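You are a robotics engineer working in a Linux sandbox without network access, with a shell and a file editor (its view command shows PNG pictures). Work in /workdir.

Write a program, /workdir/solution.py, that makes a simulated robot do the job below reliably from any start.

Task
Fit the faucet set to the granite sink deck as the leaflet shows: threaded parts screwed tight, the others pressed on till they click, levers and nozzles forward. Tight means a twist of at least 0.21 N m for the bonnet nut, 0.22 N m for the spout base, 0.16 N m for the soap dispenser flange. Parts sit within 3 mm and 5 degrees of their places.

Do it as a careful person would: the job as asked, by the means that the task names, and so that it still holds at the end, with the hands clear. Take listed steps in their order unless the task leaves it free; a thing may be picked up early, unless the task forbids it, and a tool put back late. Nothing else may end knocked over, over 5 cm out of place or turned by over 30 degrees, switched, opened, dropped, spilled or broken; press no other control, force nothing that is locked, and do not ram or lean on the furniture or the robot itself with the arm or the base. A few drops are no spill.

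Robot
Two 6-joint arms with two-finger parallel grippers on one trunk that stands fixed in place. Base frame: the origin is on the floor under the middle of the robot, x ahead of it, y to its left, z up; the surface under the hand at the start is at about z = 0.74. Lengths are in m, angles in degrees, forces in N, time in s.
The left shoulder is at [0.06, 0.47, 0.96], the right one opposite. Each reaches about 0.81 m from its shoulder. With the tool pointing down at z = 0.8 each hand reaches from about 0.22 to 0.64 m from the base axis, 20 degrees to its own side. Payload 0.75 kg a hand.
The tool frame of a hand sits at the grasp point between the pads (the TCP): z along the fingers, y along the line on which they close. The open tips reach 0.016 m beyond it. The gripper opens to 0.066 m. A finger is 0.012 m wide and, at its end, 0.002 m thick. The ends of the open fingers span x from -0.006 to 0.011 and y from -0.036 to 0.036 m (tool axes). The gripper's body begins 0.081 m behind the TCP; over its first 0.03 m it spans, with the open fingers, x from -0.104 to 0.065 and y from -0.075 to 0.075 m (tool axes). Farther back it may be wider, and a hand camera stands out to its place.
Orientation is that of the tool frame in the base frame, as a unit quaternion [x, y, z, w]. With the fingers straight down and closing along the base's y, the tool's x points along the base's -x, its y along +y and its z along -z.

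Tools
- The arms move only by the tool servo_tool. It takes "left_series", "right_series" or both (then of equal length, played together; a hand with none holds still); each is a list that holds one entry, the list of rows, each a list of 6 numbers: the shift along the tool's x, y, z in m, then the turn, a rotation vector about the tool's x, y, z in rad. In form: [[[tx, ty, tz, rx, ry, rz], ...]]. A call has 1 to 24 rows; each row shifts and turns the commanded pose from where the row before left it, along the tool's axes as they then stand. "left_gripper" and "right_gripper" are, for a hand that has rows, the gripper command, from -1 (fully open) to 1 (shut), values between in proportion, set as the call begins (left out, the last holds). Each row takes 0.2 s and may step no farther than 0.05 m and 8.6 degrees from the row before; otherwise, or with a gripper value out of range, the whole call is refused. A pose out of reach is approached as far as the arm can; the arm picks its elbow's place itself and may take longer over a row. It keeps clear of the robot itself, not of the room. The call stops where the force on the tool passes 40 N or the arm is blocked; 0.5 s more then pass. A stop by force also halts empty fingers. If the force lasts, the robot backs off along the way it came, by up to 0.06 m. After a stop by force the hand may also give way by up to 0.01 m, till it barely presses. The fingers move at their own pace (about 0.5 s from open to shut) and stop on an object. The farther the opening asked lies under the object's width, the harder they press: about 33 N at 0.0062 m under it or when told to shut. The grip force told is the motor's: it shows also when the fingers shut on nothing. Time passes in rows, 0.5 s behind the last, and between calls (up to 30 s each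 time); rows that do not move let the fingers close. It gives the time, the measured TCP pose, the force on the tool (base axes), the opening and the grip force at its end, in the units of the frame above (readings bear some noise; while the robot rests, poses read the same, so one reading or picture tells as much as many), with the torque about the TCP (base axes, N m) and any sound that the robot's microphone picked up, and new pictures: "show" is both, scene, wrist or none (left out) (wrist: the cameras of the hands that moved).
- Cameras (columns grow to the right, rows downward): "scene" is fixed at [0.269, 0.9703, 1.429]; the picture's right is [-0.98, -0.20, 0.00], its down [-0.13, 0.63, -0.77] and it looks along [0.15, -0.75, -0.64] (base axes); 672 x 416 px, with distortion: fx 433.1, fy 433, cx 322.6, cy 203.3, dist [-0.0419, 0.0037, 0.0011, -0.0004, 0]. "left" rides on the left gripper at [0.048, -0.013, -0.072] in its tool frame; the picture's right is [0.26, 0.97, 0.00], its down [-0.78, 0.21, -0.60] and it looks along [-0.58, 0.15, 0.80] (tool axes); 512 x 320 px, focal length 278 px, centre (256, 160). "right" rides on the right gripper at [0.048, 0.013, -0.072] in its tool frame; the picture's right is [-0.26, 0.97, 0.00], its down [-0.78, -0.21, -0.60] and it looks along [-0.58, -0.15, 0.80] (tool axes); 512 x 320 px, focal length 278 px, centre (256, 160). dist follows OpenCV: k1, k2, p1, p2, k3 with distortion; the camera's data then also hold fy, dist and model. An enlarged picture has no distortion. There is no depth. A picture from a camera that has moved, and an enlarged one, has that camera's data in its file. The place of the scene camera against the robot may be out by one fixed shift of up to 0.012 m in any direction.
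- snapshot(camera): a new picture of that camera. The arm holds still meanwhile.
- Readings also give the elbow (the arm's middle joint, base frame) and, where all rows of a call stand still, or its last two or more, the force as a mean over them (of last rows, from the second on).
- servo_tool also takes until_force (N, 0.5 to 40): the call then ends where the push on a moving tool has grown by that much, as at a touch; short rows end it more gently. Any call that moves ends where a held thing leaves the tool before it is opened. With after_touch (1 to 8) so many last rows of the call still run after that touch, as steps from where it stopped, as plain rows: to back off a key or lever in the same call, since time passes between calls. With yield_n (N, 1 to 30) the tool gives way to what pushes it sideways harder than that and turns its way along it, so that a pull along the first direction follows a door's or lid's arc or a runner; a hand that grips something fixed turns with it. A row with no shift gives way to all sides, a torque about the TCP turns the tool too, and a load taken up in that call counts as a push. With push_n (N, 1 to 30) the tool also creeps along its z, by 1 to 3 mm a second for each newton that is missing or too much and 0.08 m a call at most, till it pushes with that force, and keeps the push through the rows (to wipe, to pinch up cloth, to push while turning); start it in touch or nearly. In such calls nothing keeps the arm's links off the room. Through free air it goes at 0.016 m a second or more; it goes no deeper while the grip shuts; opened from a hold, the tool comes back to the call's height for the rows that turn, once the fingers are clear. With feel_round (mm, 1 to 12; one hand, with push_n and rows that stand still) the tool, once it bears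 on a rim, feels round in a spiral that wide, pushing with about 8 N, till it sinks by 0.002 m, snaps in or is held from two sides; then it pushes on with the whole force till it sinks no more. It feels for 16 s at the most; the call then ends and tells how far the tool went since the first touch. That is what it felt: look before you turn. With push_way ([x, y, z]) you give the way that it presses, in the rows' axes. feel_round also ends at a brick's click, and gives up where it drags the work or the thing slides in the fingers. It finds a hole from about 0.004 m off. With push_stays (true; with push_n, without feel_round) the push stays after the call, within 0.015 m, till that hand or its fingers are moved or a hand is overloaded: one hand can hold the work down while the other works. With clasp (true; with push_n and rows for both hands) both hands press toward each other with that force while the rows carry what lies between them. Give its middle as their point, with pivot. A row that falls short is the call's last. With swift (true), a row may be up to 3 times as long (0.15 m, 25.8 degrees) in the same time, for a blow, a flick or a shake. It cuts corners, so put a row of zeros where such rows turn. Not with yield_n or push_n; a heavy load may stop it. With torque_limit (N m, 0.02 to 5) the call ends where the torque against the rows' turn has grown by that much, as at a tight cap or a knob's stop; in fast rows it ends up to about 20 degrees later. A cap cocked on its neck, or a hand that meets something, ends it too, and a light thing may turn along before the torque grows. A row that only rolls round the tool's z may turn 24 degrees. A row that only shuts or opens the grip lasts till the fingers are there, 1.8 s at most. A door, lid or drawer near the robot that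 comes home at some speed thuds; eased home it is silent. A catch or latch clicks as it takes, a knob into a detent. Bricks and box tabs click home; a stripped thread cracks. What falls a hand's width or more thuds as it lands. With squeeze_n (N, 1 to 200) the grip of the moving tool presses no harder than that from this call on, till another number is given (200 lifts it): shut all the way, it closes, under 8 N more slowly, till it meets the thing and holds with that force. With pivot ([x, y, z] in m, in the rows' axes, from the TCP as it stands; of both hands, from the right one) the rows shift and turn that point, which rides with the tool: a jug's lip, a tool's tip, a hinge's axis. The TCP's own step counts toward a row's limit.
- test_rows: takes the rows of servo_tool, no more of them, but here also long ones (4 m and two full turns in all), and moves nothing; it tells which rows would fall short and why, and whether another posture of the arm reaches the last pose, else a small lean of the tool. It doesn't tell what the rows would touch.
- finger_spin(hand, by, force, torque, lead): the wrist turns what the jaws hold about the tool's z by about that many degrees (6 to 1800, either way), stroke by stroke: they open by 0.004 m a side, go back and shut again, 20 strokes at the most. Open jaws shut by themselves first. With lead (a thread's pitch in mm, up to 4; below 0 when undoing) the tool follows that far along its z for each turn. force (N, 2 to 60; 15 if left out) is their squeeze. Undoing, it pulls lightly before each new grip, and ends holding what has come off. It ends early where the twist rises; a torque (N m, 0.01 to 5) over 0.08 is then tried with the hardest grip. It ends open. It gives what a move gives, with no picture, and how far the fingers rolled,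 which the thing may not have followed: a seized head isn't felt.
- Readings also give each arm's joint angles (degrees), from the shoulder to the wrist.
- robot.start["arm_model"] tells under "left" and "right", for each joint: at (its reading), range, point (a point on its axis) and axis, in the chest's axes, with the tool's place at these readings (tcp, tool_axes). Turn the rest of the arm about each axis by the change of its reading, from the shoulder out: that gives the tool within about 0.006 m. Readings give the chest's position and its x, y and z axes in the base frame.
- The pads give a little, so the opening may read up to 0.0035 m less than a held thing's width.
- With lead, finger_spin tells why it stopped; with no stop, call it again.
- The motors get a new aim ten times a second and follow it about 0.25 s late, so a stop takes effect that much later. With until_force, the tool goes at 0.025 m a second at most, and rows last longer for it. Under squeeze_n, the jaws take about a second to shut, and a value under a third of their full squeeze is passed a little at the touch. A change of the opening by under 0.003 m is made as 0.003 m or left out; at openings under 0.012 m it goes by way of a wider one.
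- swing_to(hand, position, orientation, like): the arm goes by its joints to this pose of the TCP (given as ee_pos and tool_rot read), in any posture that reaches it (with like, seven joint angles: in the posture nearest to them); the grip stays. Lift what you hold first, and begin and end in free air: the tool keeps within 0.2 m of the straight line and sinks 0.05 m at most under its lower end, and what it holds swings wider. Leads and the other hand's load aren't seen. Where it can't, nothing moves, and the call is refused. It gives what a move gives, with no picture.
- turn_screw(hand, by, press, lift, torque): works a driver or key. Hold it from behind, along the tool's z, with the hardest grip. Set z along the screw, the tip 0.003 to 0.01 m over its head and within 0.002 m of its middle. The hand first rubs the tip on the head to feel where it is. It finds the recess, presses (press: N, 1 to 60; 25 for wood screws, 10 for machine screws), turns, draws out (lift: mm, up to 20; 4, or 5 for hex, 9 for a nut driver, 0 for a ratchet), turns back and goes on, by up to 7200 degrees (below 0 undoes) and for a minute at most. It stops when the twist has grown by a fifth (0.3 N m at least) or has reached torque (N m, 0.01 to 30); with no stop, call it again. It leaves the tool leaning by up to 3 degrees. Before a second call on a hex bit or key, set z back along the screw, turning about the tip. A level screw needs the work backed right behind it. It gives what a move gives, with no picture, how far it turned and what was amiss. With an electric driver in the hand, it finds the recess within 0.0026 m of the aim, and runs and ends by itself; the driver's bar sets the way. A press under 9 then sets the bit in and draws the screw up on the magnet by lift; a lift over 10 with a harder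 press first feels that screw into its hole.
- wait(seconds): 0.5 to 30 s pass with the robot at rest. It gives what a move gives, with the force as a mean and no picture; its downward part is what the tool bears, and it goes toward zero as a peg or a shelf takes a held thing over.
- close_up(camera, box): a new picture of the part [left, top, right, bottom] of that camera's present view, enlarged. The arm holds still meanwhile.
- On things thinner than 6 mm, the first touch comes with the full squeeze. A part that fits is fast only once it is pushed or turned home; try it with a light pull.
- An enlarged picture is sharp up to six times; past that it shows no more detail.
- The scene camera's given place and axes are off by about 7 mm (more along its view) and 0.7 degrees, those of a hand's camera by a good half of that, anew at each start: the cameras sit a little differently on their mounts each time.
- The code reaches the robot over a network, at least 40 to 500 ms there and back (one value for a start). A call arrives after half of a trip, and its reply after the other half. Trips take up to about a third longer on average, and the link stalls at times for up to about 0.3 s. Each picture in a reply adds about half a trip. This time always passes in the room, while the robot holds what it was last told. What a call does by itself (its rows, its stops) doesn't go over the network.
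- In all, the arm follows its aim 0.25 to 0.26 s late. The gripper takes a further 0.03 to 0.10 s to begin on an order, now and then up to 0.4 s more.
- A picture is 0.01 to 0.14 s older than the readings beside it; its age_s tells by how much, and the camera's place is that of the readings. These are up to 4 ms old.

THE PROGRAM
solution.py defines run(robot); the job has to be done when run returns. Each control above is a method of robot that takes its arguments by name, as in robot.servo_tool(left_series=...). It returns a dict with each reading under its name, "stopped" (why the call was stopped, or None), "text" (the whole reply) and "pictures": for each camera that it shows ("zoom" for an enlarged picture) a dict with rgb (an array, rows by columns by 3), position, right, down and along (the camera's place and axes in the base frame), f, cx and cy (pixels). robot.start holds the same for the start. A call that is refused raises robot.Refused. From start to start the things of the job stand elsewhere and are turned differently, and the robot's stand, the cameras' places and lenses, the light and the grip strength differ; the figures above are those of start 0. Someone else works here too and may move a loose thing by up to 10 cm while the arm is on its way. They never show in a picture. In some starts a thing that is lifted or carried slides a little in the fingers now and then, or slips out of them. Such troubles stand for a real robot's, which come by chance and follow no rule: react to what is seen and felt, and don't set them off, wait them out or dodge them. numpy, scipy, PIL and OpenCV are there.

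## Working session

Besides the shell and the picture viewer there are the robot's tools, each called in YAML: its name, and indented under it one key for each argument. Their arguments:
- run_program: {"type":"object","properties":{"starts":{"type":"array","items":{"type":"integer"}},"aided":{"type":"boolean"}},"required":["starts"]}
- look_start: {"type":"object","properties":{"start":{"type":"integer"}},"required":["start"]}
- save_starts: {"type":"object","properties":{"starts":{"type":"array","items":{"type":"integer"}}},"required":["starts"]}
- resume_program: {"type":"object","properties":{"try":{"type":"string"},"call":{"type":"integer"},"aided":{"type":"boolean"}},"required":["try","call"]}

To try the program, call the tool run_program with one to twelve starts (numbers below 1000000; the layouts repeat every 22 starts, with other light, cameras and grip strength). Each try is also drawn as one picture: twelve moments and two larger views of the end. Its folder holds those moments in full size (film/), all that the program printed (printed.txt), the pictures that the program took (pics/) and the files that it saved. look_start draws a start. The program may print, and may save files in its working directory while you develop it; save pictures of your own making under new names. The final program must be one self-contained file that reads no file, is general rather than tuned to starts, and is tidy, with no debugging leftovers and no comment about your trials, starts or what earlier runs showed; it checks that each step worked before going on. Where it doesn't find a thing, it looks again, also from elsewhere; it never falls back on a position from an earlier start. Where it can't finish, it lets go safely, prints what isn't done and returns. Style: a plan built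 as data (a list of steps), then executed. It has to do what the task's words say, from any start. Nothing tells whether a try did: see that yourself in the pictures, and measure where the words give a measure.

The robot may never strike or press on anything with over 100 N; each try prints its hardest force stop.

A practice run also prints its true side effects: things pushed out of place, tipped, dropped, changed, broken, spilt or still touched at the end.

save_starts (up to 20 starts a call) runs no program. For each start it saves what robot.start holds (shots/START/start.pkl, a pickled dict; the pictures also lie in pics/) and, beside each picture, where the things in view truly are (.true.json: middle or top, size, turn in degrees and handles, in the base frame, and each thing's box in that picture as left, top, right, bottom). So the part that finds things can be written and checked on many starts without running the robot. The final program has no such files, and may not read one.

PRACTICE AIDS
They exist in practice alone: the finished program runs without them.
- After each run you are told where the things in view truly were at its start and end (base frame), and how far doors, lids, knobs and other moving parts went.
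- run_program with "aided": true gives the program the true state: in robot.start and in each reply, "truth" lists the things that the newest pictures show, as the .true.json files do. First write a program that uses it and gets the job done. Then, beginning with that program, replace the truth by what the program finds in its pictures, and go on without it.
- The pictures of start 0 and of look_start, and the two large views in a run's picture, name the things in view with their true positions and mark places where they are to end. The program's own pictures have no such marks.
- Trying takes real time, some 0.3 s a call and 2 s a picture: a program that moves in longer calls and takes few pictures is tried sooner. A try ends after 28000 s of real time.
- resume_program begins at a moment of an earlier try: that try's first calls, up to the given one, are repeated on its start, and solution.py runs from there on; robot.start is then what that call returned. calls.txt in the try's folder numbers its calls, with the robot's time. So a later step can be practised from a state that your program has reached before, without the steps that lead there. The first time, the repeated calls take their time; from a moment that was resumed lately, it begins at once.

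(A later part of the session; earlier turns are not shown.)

```bash
cd /workdir; mkdir -p dev; cat > dev/base.py <<'E'
import numpy as np, pickle, math
from scipy.spatial.transform import Rotation as Rot
np.set_printoptions(suppress=True, precision=4, linewidth=200)
DOWN=Rot.from_quat([0,1,0,0]).as_matrix()
def rz(d): return Rot.from_euler('z',d,degrees=True).as_matrix()
def ry(d): return Rot.from_euler('y',d,degrees=True).as_matrix()
def rx(d): return Rot.from_euler('x',d,degrees=True).as_matrix()
def ori(yaw=0,pitch=0,roll=0): return rz(yaw)@ry(-pitch)@rx(roll)@DOWN
class Log:
    """wraps robot and logs all replies"""
    def __init__(s,robot):
        s.r=robot; s.start=robot.start; s.Refused=robot.Refused; s.f=open('log.pkl','wb'); s.n=0
        pickle.dump(('start',{},robot.start),s.f); s.f.flush()
    def __getattr__(s,name):
        def call(**k):
            r=getattr(s.r,name)(**k); s.n+=1
            pickle.dump((name,k,r),s.f); s.f.flush()
            return r
        return call
    def note(s,tag,data):
        pickle.dump(('note',tag,data),s.f); s.f.flush()
def load(d):
    L=[]
    with open(d+'/log.pkl','rb') as f:
        while True:
            try: L.append(pickle.load(f))
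            except EOFError: return L
class Arm:
    def __init__(s,robot,h):
        s.robot=robot;s.h=h;s.take(robot.start);s.cp=s.p.copy();s.cR=s.R.copy()
    def take(s,r):
        h=s.h; s.last=r
        s.p=np.array(r[h+'_ee_pos']);s.R=Rot.from_quat(r[h+'_tool_rot']).as_matrix();s.q=np.array(r[h+'_joint angles']);s.F=np.array(r[h+'_wrist_force']);s.gap=r[h+'_finger_gap']
        return r
    def swing(s,p,R,**k):
        r=s.take(s.robot.swing_to(hand=s.h,position=[float(x) for x in p],orientation=[float(x) for x in Rot.from_matrix(R).as_quat()],**k)); s.cp=np.array(p,float);s.cR=R.copy(); return r
    def go(s,p,R=None,step=0.04,rest=1,**k):
        p=np.array(p,float); R=s.cR if R is None else R
        w=Rot.from_matrix(s.cR.T@R).as_rotvec()
        n=int(max(1,math.ceil(np.linalg.norm(p-s.cp)/step),math.ceil(np.degrees(np.linalg.norm(w))/8)))
        rows=[];Rc=s.cR.copy();d=(p-s.cp)/n
        for i in range(n):
            rows.append([*map(float,Rc.T@d),*map(float,w/n)]);Rc=Rc@Rot.from_rotvec(w/n).as_matrix()
        rows+=[[0.]*6]*rest
        for i in range(0,len(rows),24):
            r=s.take(s.robot.servo_tool(**{s.h+'_series':[rows[i:i+24]]},**k))
            if r['stopped']: print('STOP',r['stopped'])
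        s.cp=p;s.cR=R.copy(); return r
E
cat > solution.py <<'E'
import sys; sys.path.insert(0,'/workdir/dev')
from base import *
def run(robot):
    robot=Log(robot)
    rng=np.random.default_rng(0)
    T={t['name']:t for t in robot.start['truth']}
    c=np.array(T['granite sink deck']['centre'])
    A={h:Arm(robot,h) for h in('left','right')}
    for h,sg in(('left',1),('right',-1)):
        A[h].swing([0.3,0.4*sg,1.1],ori())
    for h,sg in(('left',1),('right',-1)):
        a=A[h]
        a.go([0.35,0.2*sg,1.02],ori())
        for i in range(36):
            for k in range(100):
                yaw=rng.uniform(-70,70); pitch=rng.uniform(-10,15) if i%3 else rng.uniform(0,35); roll=rng.uniform(-10,10)
                R=ori(yaw,pitch,roll)
                look=np.array([c[0]-rng.uniform(0,0.12),c[1]+rng.uniform(-.2,.2),0.78])
                d=R@np.array([-.58,.15*sg,.8])
                z=rng.uniform(0.92,1.02)
                p=look+d*(z-look[2])/d[2]
                if 0.25<p[0]<c[0]-0.04 and np.hypot(p[0]-.06,p[1]-.47*sg)<0.62 and np.hypot(p[0]-.06,p[1]-.47*sg)>.3 and p[1]<c[1]+0.18 and p[1]*sg>-0.1: break
            else: continue
            a.go(p,R,show='wrist',rest=2)
            print(h,i,p,a.p-p,a.q)
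        a.go([0.35,0.2*sg,1.05],ori()); a.go([0.3,0.4*sg,1.1],ori())
E
```

```text
(no output)
```

run_program:
  starts: [1,2]
  aided: true

```text
start 1: the program ran to its end; ended at 213 s after 80 calls; force stops 0; side effects: none; picture: runs/006_start1/film.png
truly, at the start (base frame, m): granite sink deck middle [0.626, 0.106, 0.791], turned -91.0 degrees; red faucet cartridge middle [0.556, -0.235, 0.796], turned -91.0 degrees; handle escutcheon middle [0.396, 0.408, 0.758], turned 118.0 degrees; blue faucet cartridge middle [0.555, -0.291, 0.796], turned -91.0 degrees; handle escutcheon middle [0.435, -0.36, 0.758], turned -175.0 degrees; spout gasket middle [0.439, -0.26, 0.787], turned -91.0 degrees; soap pump middle [0.735, -0.301, 0.748], turned -171.0 degrees; side sprayer middle [0.478, 0.211, 0.754], turned -79.0 degrees; bonnet nut middle [0.366, 0.273, 0.748], turned -64.0 degrees; hot lever handle middle [0.489, 0.269, 0.756], turned -88.0 degrees; red index button middle [0.5, -0.233, 0.779], turned -91.0 degrees; bonnet nut middle [0.501, 0.094, 0.748], turned 143.0 degrees; cold lever handle middle [0.4, -0.049, 0.756], turned -63.0 degrees; blue index button middle [0.499, -0.289, 0.779], turned -91.0 degrees; spout base middle [0.455, -0.155, 0.76], turned 161.0 degrees; gooseneck spout middle [0.676, 0.423, 0.848], turned -90.0 degrees
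truly, at the end (base frame, m): granite sink deck middle [0.626, 0.106, 0.791], turned -91.0 degrees; handle escutcheon middle [0.396, 0.408, 0.758], turned 118.0 degrees; handle escutcheon middle [0.435, -0.36, 0.758], turned -175.0 degrees; spout gasket middle [0.439, -0.26, 0.787], turned -91.0 degrees; soap pump middle [0.735, -0.301, 0.748], turned -171.0 degrees; side sprayer middle [0.478, 0.211, 0.754], turned -79.0 degrees; bonnet nut middle [0.366, 0.273, 0.748], turned -64.0 degrees; hot lever handle middle [0.489, 0.269, 0.756], turned -88.0 degrees; red index button middle [0.5, -0.233, 0.779], turned -91.0 degrees; bonnet nut middle [0.501, 0.094, 0.748], turned 143.0 degrees; blue index button middle [0.499, -0.289, 0.779], turned -91.0 degrees; spout base middle [0.455, -0.155, 0.76], turned 161.0 degrees; gooseneck spout middle [0.676, 0.423, 0.848], turned -90.0 degrees; soap dispenser flange middle [0.37, -0.157, 0.752], turned -172.0 degrees; soap pump head middle [0.391, 0.201, 0.751], turned -3.0 degrees; sprayer holder middle [0.578, -0.374, 0.76], turned 176.0 degrees
34 -0.0283] [ 50.7  55.1   0.   19.1  -1.8 102.4  -4.3]
right 12 [ 0.4766 -0.0569  0.9361] [ 0.0295 -0.0072 -0.0509] [40.8 47.6  0.  49.8  4.8 70.  10.6]
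right 13 [0.3042 0.0369 0.9888] [ 0.011  -0.0666 -0.05  ] [ 63.   19.    0.   90.7 -10.4  49.6  60.5]
right 14 [ 0.4542 -0.0841  0.9233] [ 0.0407 -0.0079 -0.0342] [ 37.7  48.6   0.   46.8   9.7  81.2 -37.3]
right 15 [0.2531 0.0233 1.001 ] [ 0.0175 -0.0788 -0.0526] [ 71.3  14.5   0.   95.8 -23.1  57.7  70.5]
right 16 [ 0.3759 -0.2402  0.9866] [ 0.0801 -0.032  -0.0594] [ 20.5  13.1   0.  100.7  16.4  55.5 -60.6]
right 17 [ 0.3616 -0.0843  1.0001] [ 0.0381 -0.0488 -0.0429] [ 40.4  14.2   0.   93.6  12.7  55.1 -35.6]
right 18 [ 0.3102 -0.03    0.9611] [ 0.0283 -0.0581 -0.0531] [ 53.6  10.6   0.  114.    1.8  21.3  -8.6]
right 19 [0.4135 0.0282 0.9909] [ 0.0048 -0.0359 -0.0248] [ 49.8  35.2   0.   58.1   7.5  68.3 -23.1]
right 20 [0.3248 0.0466 1.0089] [ 0.0053 -0.0627 -0.048 ] [59.7 23.4  0.  78.2 -1.5 60.8 18.8]
right 21 [ 0.4303 -0.0525  0.9964] [ 0.0267 -0.03   -0.0341] [ 36.1  29.8   0.   70.4  25.7  65.4 -51.7]
right 22 [ 0.4592 -0.0347  0.9656] [ 0.0251 -0.0176 -0.0293] [ 44.3  53.7   0.   27.5   0.8  92.5 -29. ]
right 23 [ 0.413  -0.1235  0.9842] [ 0.0486 -0.0273 -0.0595] [ 34.   29.1   0.   75.1  12.3  69.5 -20.3]
right 24 [0.3181 0.0569 0.9468] [ 0.0049 -0.0585 -0.0314] [ 64.3  26.3   0.   83.6 -12.8  50.7  56.1]
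right 25 [0.357  0.0476 0.9592] [ 0.0044 -0.0474 -0.0287] [60.3 36.2  0.  61.8 -8.8 71.9 15.8]
right 26 [ 0.4626 -0.0685  0.9761] [ 0.032  -0.0153 -0.0324] [ 40.7  41.6   0.   49.3   2.9  78.3 -28.3]
right 27 [ 0.3793 -0.1459  0.9533] [ 0.0585 -0.0317 -0.0612] [ 37.6  16.5   0.  104.7   0.8  35.6 -18.3]
right 28 [ 0.431  -0.092   0.9496] [ 0.0419 -0.0212 -0.038 ] [38.1 33.   0.  71.2  8.3 64.1 -6.7]
right 29 [ 0.4633 -0.1331  1.0048] [ 0.0468 -0.0156 -0.0407] [ 31.7  37.5   0.   53.   10.6  83.3 -36.6]
right 30 [ 0.4046 -0.0917  0.9253] [ 0.0416 -0.0235 -0.0542] [ 43.7  29.2   0.   86.5  -4.   48.1 -10.7]
right 31 [ 0.4575 -0.0841  0.9285] [ 0.0388 -0.0071 -0.033 ] [ 37.3  48.    0.   46.9  10.9  81.  -26.8]
right 32 [0.421  0.0174 0.9721] [ 0.02   -0.0415 -0.0346] [ 46.8  59.8   0.   15.6   8.  102.7  12.7]
right 33 [0.347  0.0381 1.0078] [ 0.0154 -0.075  -0.0561] [57.6 23.5  0.  80.2 -7.8 58.3  2. ]
right 34 [0.3929 0.042  0.9547] [ 0.0127 -0.0498 -0.0333] [56.1 39.6  0.  57.8 -8.8 70.7 16.7]
right 35 [ 0.3352 -0.0154  0.9823] [ 0.0362 -0.068  -0.0617] [50.6 21.1  0.  89.5  1.6 54.4  1.3]

start 2: the program ran to its end; ended at 209 s after 80 calls; force stops 0; side effects: none; picture: runs/006_start2/film.png
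truly, at the start (base frame, m): granite sink deck middle [0.553, 0.005, 0.791], turned -90.0 degrees; red faucet cartridge middle [0.579, -0.278, 0.796], turned -90.0 degrees; handle escutcheon middle [0.337, 0.239, 0.758], turned -99.0 degrees; blue faucet cartridge middle [0.579, -0.334, 0.796], turned -90.0 degrees; handle escutcheon middle [0.435, -0.134, 0.758], turned 49.0 degrees; spout gasket middle [0.462, -0.306, 0.787], turned -90.0 degrees; soap pump middle [0.702, -0.457, 0.748], turned -132.0 degrees; side sprayer middle [0.324, 0.335, 0.754], turned 92.0 degrees; bonnet nut middle [0.381, 0.08, 0.748], turned -111.0 degrees; hot lever handle middle [0.519, 0.503, 0.756], turned -163.0 degrees; red index button middle [0.523, -0.278, 0.779], turned -90.0 degrees; bonnet nut middle [0.34, -0.136, 0.748], turned 109.0 degrees; cold lever handle middle [0.37, -0.415, 0.756], turned 0.0 degrees; blue index button middle [0.523, -0.334, 0.779], turned -90.0 degrees; spout base middle [0.44, 0.186, 0.76], turned -17.0 degrees; gooseneck spout middle [0.557, 0.34, 0.848], turned -91.0 degrees
truly, at the end (base frame, m): granite sink deck middle [0.553, 0.005, 0.791], turned -90.0 degrees; red faucet cartridge middle [0.579, -0.278, 0.796], turned -90.0 degrees; handle escutcheon middle [0.337, 0.239, 0.758], turned -99.0 degrees; blue faucet cartridge middle [0.579, -0.334, 0.796], turned -90.0 degrees; handle escutcheon middle [0.435, -0.134, 0.758], turned 49.0 degrees; spout gasket middle [0.462, -0.306, 0.787], turned -90.0 degrees; soap pump middle [0.702, -0.457, 0.748], turned -132.0 degrees; side sprayer middle [0.324, 0.335, 0.754], turned 92.0 degrees; bonnet nut middle [0.381, 0.08, 0.748], turned -111.0 degrees; hot lever handle middle [0.519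, 0.503, 0.756], turned -163.0 degrees; bonnet nut middle [0.34, -0.136, 0.748], turned 109.0 degrees; cold lever handle middle [0.37, -0.415, 0.756], turned 0.0 degrees; blue index button middle [0.523, -0.334, 0.779], turned -90.0 degrees; spout base middle [0.44, 0.186, 0.76], turned -17.0 degrees; gooseneck spout middle [0.557, 0.34, 0.848], turned -91.0 degrees; soap dispenser flange middle [0.313, -0.307, 0.752], turned 62.0 degrees
1] [ 40.3  62.7   0.   12.5   1.6 103.2  -1.3]
right 12 [ 0.406  -0.0358  0.9576] [-0.0049  0.0181 -0.0475] [51.5 40.3  0.  58.   4.3 73.1 41.8]
right 13 [0.3998 0.0035 0.9853] [-0.0149  0.0039 -0.0343] [ 56.3  58.    0.   16.2  -1.6 105.    8.3]
right 14 [ 0.4101 -0.0321  0.9325] [-0.0024  0.0126 -0.052 ] [ 55.8  39.4   0.   66.4 -11.3  62.1  83.3]
right 15 [ 0.3432 -0.2392  0.9233] [ 0.0425  0.0096 -0.0715] [ 27.4  13.9   0.  118.3  31.5  37.5 -66.3]
right 16 [ 0.3154 -0.1062  1.001 ] [ 0.0084 -0.0125 -0.0512] [55.8 12.1  0.  96.3 -6.8 62.2 50.6]
right 17 [ 0.4568 -0.003   0.9501] [-0.0204  0.0131 -0.0274] [49.6 60.   0.  18.3  7.  94.1  3.5]
right 18 [0.3082 0.0049 0.9387] [-0.0166 -0.0189 -0.0641] [ 68.3  30.7   0.   83.1 -16.   58.3  49.5]
right 19 [ 0.2886 -0.1853  1.0001] [ 0.011  -0.0127 -0.0724] [ 45.8  -5.    0.  124.9   8.   40.1 -23. ]
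right 20 [ 0.3804 -0.0262  0.9611] [-0.0159 -0.0052 -0.0258] [57.8 25.2  0.  80.8 -8.4 55.6  6.1]
right 21 [ 0.3573 -0.1535  0.9964] [ 0.0037 -0.0041 -0.0573] [ 37.1   6.9   0.  109.9  27.8  46.2 -53. ]
right 22 [ 0.3862 -0.1357  0.9656] [ 0.0031  0.001  -0.0436] [ 46.1  20.1   0.   89.6  -1.6  62.1 -19.5]
right 23 [0.443  0.0168 0.9808] [-0.029  -0.0298 -0.0339] [ 52.3  58.4   0.   16.1  -0.1 104.9  19.7]
right 24 [0.2979 0.0801 0.9307] [-0.0376 -0.0741 -0.067 ] [67.4 25.6  0.  96.  -1.  35.6 22.5]
right 25 [0.3922 0.0121 1.0057] [-0.0315 -0.0453 -0.0398] [55.2 28.5  0.  67.7  0.8 73.2 16.7]
right 26 [ 0.327  -0.0519  0.9468] [ 0.0004 -0.052  -0.0688] [ 53.5  18.9   0.  101.3   1.   48.1  34.8]
right 27 [ 0.3108 -0.2486  0.9761] [ 0.0637 -0.0476 -0.0845] [ 18.6  -1.2   0.  131.8  36.8  32.5 -80.9]
right 28 [ 0.3863 -0.2012  0.9533] [ 0.046  -0.0296 -0.0594] [ 34.7  13.8   0.  106.6  -6.5  44.1 -19.6]
right 29 [ 0.358  -0.193   0.9496] [ 0.0435 -0.0328 -0.0745] [ 31.7  13.2   0.  111.5  12.   42.6 -20.8]
right 30 [ 0.3135 -0.0258  0.9596] [-0.0061 -0.0621 -0.0565] [ 52.   13.3   0.  106.9  17.9  41.1 -31.7]
right 31 [0.3338 0.0712 0.9336] [-0.0378 -0.0557 -0.0415] [ 68.1  32.7   0.   76.  -12.5  59.5   5.7]
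right 32 [ 0.3903 -0.2341  1.0048] [ 0.0461 -0.0291 -0.0798] [ 23.7  13.6   0.   99.5  12.5  60.7 -51.8]
right 33 [ 0.2907 -0.0019  0.9537] [-0.0136 -0.0693 -0.055 ] [ 64.8  16.1   0.  101.9 -10.3  48.5  39.1]
right 34 [ 0.394  -0.056   0.9342] [-0.0022 -0.0291 -0.0432] [51.6 30.8  0.  78.4 -6.6 65.3 60.9]
right 35 [ 0.3777 -0.1639  0.9253] [ 0.0362 -0.0264 -0.0741] [ 41.7  22.8   0.  101.  -10.2  48.1 -11.8]
```

```bash
cd /workdir; head -40 runs/006_start1/printed.txt; cat > tmp/a.py <<'E'
import sys; sys.path.insert(0,'dev')
from base import *
L=load('runs/006_start1')
import re
for n,k,r in L[:20]:
    print(n,[l for l in r['text'].split('\n') if not re.match('(left_|right_|chest|time_s)',l)], [x for x in r if not re.match('(left_|right_|chest|time_s)',x)])
E
python3 tmp/a.py
```

```text
left 0 [0.4083 0.1492 1.0113] [-0.0023  0.0035 -0.0066] [44.3 14.6  0.  82.  -4.3 72.5 63.6]
left 1 [0.39   0.166  0.9203] [ 0.0001  0.0008 -0.0004] [45.8 19.5  0.  91.  -7.9 66.7 63.9]
left 2 [0.5772 0.1438 0.9741] [-0.0574  0.006  -0.0228] [ 33.7  58.4   0.   15.4   3.5 110.4  73.9]
left 3 [0.3911 0.2853 0.9847] [-0.0297  0.0384 -0.0337] [ 19.5  -8.6   0.  123.   13.4  52.9 -27.8]
left 4 [0.3819 0.0639 0.985 ] [-0.0665  0.0465 -0.0413] [58.6 24.3  0.  79.1 -8.9 85.2 66.3]
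left 5 [0.4356 0.0536 0.951 ] [-0.067   0.0344 -0.0341] [51.8 24.5  0.  83.7 -1.9 63.9 68.2]
left 6 [ 0.3117 -0.0889  0.9823] [-0.093   0.0623 -0.0546] [ 78.4  33.5   0.   67.8 -16.8  76.7  84.3]
left 7 [0.4455 0.0093 0.9252] [-0.0745  0.035  -0.0418] [54.5 43.2  0.  57.4 -1.6 84.1 21.7]
left 8 [0.4359 0.0455 0.9872] [-0.0736  0.0333 -0.0539] [50.4 30.7  0.  69.9  4.9 80.9 25.8]
left 9 [0.4908 0.0617 0.9267] [-0.065   0.028  -0.0336] [ 54.8  42.2   0.   60.6 -23.5  83.   86.5]
left 10 [0.4174 0.0012 0.9442] [-0.075   0.0426 -0.0596] [ 61.8  39.7   0.   64.8 -13.8  81.4  32.8]
left 11 [0.4708 0.1005 0.9827] [-0.0633  0.026  -0.0476] [47.8 25.1  0.  79.2 -8.1 71.2 82.4]
left 12 [0.5131 0.0683 0.9345] [-0.0648  0.0236 -0.0312] [ 50.3  44.3   0.   53.2 -16.7  85.9 106.5]
left 13 [0.2825 0.1218 1.003 ] [-0.0555  0.061  -0.0506] [ 63.4 -10.2   0.  124.1  -7.7  51.2  42.7]
left 14 [0.4873 0.1478 0.9903] [-0.0582  0.0235 -0.031 ] [ 38.3  27.5   0.   70.2   1.6  86.2 -40.4]
left 15 [0.457  0.0676 0.9367] [-0.0653  0.0331 -0.0363] [ 53.5  26.7   0.   84.4 -15.4  62.   99.3]
left 16 [ 0.3311 -0.0088  0.9726] [-0.0768  0.0552 -0.0602] [ 71.9  21.2   0.   91.1 -17.3  62.4  54.2]
left 17 [ 0.4421 -0.0126  0.9944] [-0.0832  0.0352 -0.0406] [ 61.4  45.4   0.   41.2 -14.2  98.8  60.5]
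left 18 [0.3878 0.0828 0.9595] [-0.0633  0.0421 -0.0487] [ 50.2  12.4   0.  104.4   6.6  50.7 -10.5]
left 19 [0.5013 0.1423 0.9327] [-0.0544  0.0226 -0.0293] [41.2 35.   0.  68.8 -7.4 82.2 84.4]
left 20 [0.4669 0.1549 0.9364] [-0.0497  0.0296 -0.0429] [ 45.   27.3   0.   84.8 -15.4  72.6 -20. ]
left 21 [ 0.3813 -0.0525  0.999 ] [-0.0905  0.0462 -0.0483] [ 70.3  40.2   0.   51.6 -16.6  91.9  84.8]
left 22 [0.4028 0.2588 1.0189] [-0.0346  0.0348 -0.037 ] [ 27.7  -0.2   0.  105.6   3.9  72.6 -41.1]
left 23 [ 0.3483 -0.0196  0.9526] [-0.0786  0.0554 -0.0494] [ 70.9  22.8   0.   91.1 -19.5  57.6  90. ]
left 24 [ 0.3367 -0.0178  0.9425] [-0.0776  0.0567 -0.0491] [ 77.8  34.6   0.   77.4 -31.7  81.1 107.2]
left 25 [0.5054 0.076  0.92  ] [-0.0651  0.0233 -0.0336] [46.3 38.3  0.  65.8 -5.6 74.  18.2]
left 26 [0.3411 0.0778 1.0182] [-0.0665  0.048  -0.0513] [ 65.9   6.6   0.  101.7 -17.6  65.8  95.1]
left 27 [0.4759 0.043  0.9629] [-0.0749  0.0307 -0.0371] [51.5 32.3  0.  68.8 -6.1 74.  52.2]
left 28 [0.3271 0.2019 1.0024] [-0.0422  0.0491 -0.0434] [ 44.  -10.3   0.  121.6   0.5  60.2  22. ]
left 29 [0.5289 0.0924 0.948 ] [-0.065   0.0173 -0.0304] [43.9 40.8  0.  55.3 -5.8 83.5 69.1]
left 30 [ 0.3872 -0.0477  0.953 ] [-0.0849  0.0484 -0.065 ] [ 68.7  34.9   0.   73.2 -17.3  67.   90.8]
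left 31 [0.3261 0.1195 0.9896] [-0.0582  0.0517 -0.0491] [ 66.6   2.4   0.  113.5 -24.3  61.8  53.4]
left 32 [0.4145 0.1023 0.9439] [-0.0602  0.0391 -0.0379] [ 52.4  20.9   0.   91.9 -10.4  67.4  -4.8]
left 33 [0.4142 0.2699 0.9363] [-0.0278  0.0339 -0.0352] [ 26.6  -1.1   0.  126.    1.   35.8  16.3]
left 34 [0.4554 0.0468 0.9881] [-0.0721  0.0314 -0.038 ] [ 56.5  30.    0.   69.2 -15.9  78.9  98.1]
left 35 [0.4422 0.0865 0.9379] [-0.0609  0.0317 -0.042 ] [ 53.3  30.2   0.   79.3 -14.4  74.3  94.9]
right 0 [ 0.3924 -0.0786  1.0138] [-0.0003 -0.0017 -0.0075] [50.4 31.5  0.  54.5 -2.  92.6 15.8]
right 1 [ 0.4321 -0.0057  0.9556] [-0.0023 -0.0009 -0.0072] [ 48.6  50.4   0.   32.2   8.5  90.  -18.9]
right 2 [0.3296 0.0572 0.9814] [ 0.0304 -0.0204 -0.0164] [ 61.7  58.2   0.   13.5  -7.  103.3  23.1]
right 3 [ 0.3284 -0.0006  0.9487] [ 0.0395 -0.016  -0.0366] [54.7 29.2  0.  78.7  3.9 53.6 12.1]
start [] ['stopped', 'text', 'truth', 'pictures', 'arm_model']
swing_to [] ['stopped', 'text', 'truth', 'pictures']
swing_to [] ['stopped', 'text', 'truth', 'pictures']
servo_tool ["left joints allow a turn about the tool's z of: [210.0, -130.0]"] ['stopped', 'text', "left joints allow a turn about the tool's z of", 'truth', 'pictures']
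servo_tool ["left joints allow a turn about the tool's z of: [230.0, -110.0]"] ['stopped', 'text', "left joints allow a turn about the tool's z of", 'truth', 'pictures']
servo_tool ["left joints allow a turn about the tool's z of: [240.0, -110.0]"] ['stopped', 'text', "left joints allow a turn about the tool's z of", 'truth', 'pictures']
servo_tool ['left hand out of reach, approached as far as the arm can: row 4 (row 4: the arm is stretched; short by 0.019 m and 4.0 degrees)', "left joints allow a turn about the tool's z of: [250.0, -100.0]"] ['stopped', 'text', 'left hand out of reach, approached as far as the arm can', "left joints allow a turn about the tool's z of", 'truth', 'pictures']
servo_tool ["left joints allow a turn about the tool's z of: [140.0, -200.0]"] ['stopped', 'text', "left joints allow a turn about the tool's z of", 'truth', 'pictures']
servo_tool ["left joints allow a turn about the tool's z of: [240.0, -100.0]"] ['stopped', 'text', "left joints allow a turn about the tool's z of", 'truth', 'pictures']
servo_tool ["left joints allow a turn about the tool's z of: [240.0, -100.0]"] ['stopped', 'text', "left joints allow a turn about the tool's z of", 'truth', 'pictures']
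servo_tool ["left joints allow a turn about the tool's z of: [260.0, -90.0]"] ['stopped', 'text', "left joints allow a turn about the tool's z of", 'truth', 'pictures']
servo_tool ["left joints allow a turn about the tool's z of: [190.0, -150.0]"] ['stopped', 'text', "left joints allow a turn about the tool's z of", 'truth', 'pictures']
servo_tool ["left joints allow a turn about the tool's z of: [200.0, -150.0]"] ['stopped', 'text', "left joints allow a turn about the tool's z of", 'truth', 'pictures']
servo_tool ["left joints allow a turn about the tool's z of: [260.0, -80.0]"] ['stopped', 'text', "left joints allow a turn about the tool's z of", 'truth', 'pictures']
servo_tool ["left joints allow a turn about the tool's z of: [200.0, -140.0]"] ['stopped', 'text', "left joints allow a turn about the tool's z of", 'truth', 'pictures']
servo_tool ["left joints allow a turn about the tool's z of: [250.0, -90.0]"] ['stopped', 'text', "left joints allow a turn about the tool's z of", 'truth', 'pictures']
servo_tool ["left joints allow a turn about the tool's z of: [280.0, -60.0]"] ['stopped', 'text', "left joints allow a turn about the tool's z of", 'truth', 'pictures']
servo_tool ["left joints allow a turn about the tool's z of: [210.0, -130.0]"] ['stopped', 'text', "left joints allow a turn about the tool's z of", 'truth', 'pictures']
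servo_tool ["left joints allow a turn about the tool's z of: [130.0, -210.0]"] ['stopped', 'text', "left joints allow a turn about the tool's z of", 'truth', 'pictures']
servo_tool ["left joints allow a turn about the tool's z of: [270.0, -70.0]"] ['stopped', 'text', "left joints allow a turn about the tool's z of", 'truth', 'pictures']
```

```bash
cd /workdir; cat > tmp/a.py <<'E'
import sys; sys.path.insert(0,'dev')
from base import *
import json
from PIL import Image
L=load('runs/006_start1')
ims=[p['rgb'] for n,k,r in L[1:] for c,p in r['pictures'].items()]
Image.fromarray(np.vstack([np.hstack([ims[j][::-1,::-1] for j in js]) for js in ([0,3,9],[19,29,33],[40,50,60])])).save('tmp/a.png')
for i in range(20):
    t=json.load(open(f'shots/{i}/pics/000_scene.true.json'))['things'][0]
    c=np.array(t['centre']);u=np.array([np.cos(np.radians(t['yaw'])),np.sin(np.radians(t['yaw']))])
    out=[]
    for s in (-.2,-.12,-.04,.04,.12,.2):
        p=c[:2]+s*u
        d=[np.hypot(p[0]-.06,p[1]-y) for y in(.47,-.47)]
        def th(d):
            for a in range(0,91):
                if np.sqrt(.592**2-(.2*np.cos(np.radians(a))-.11)**2)+.2*np.sin(np.radians(a))>=d: return a
            return 99
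        out.append(f"{th(d[0]):2d}/{th(d[1]):2d}")
    print(i,'  '.join(out))
E
python3 tmp/a.py
```

```text
0 49/40  31/64  18/99   7/99   0/99   0/99
1  3/99  10/99  20/99  32/71  50/43  99/27
2  0/99   5/65  19/38  36/21  60/ 7  99/ 0
3  0/99   0/99   0/99   0/71  15/43  33/27
4  0/99   0/99   0/99   6/66  20/39  36/22
5  0/99   0/53   7/30  24/13  43/ 0  99/ 0
6  0/99   0/53   7/30  24/13  43/ 0  99/ 0
7 17/99  30/53  47/33  99/18  99/ 6  99/ 0
8  0/99   0/99  12/52  27/31  46/16  99/ 2
9  0/99   9/99  21/99  35/47  56/29  99/16
10  0/99   0/99  10/99  24/51  41/32  69/18
11  0/99   0/99   0/99   0/67   0/37  13/18
12  7/61  22/36  39/20  66/ 6  99/ 0  99/ 0
13  0/99   6/99  18/99  32/57  51/37  99/23
14  0/99   0/99   8/41  23/22  41/ 6  77/ 0
15  0/99   0/99  10/55  25/33  43/17  99/ 3
16  0/99   0/48   3/27  20/10  40/ 0  77/ 0
17  0/99   0/99   0/43  13/24  30/ 7  53/ 0
18  0/99   4/74  18/41  34/24  57/ 9  99/ 0
19 12/99  23/62  37/37  58/20  99/ 6  99/ 0
```

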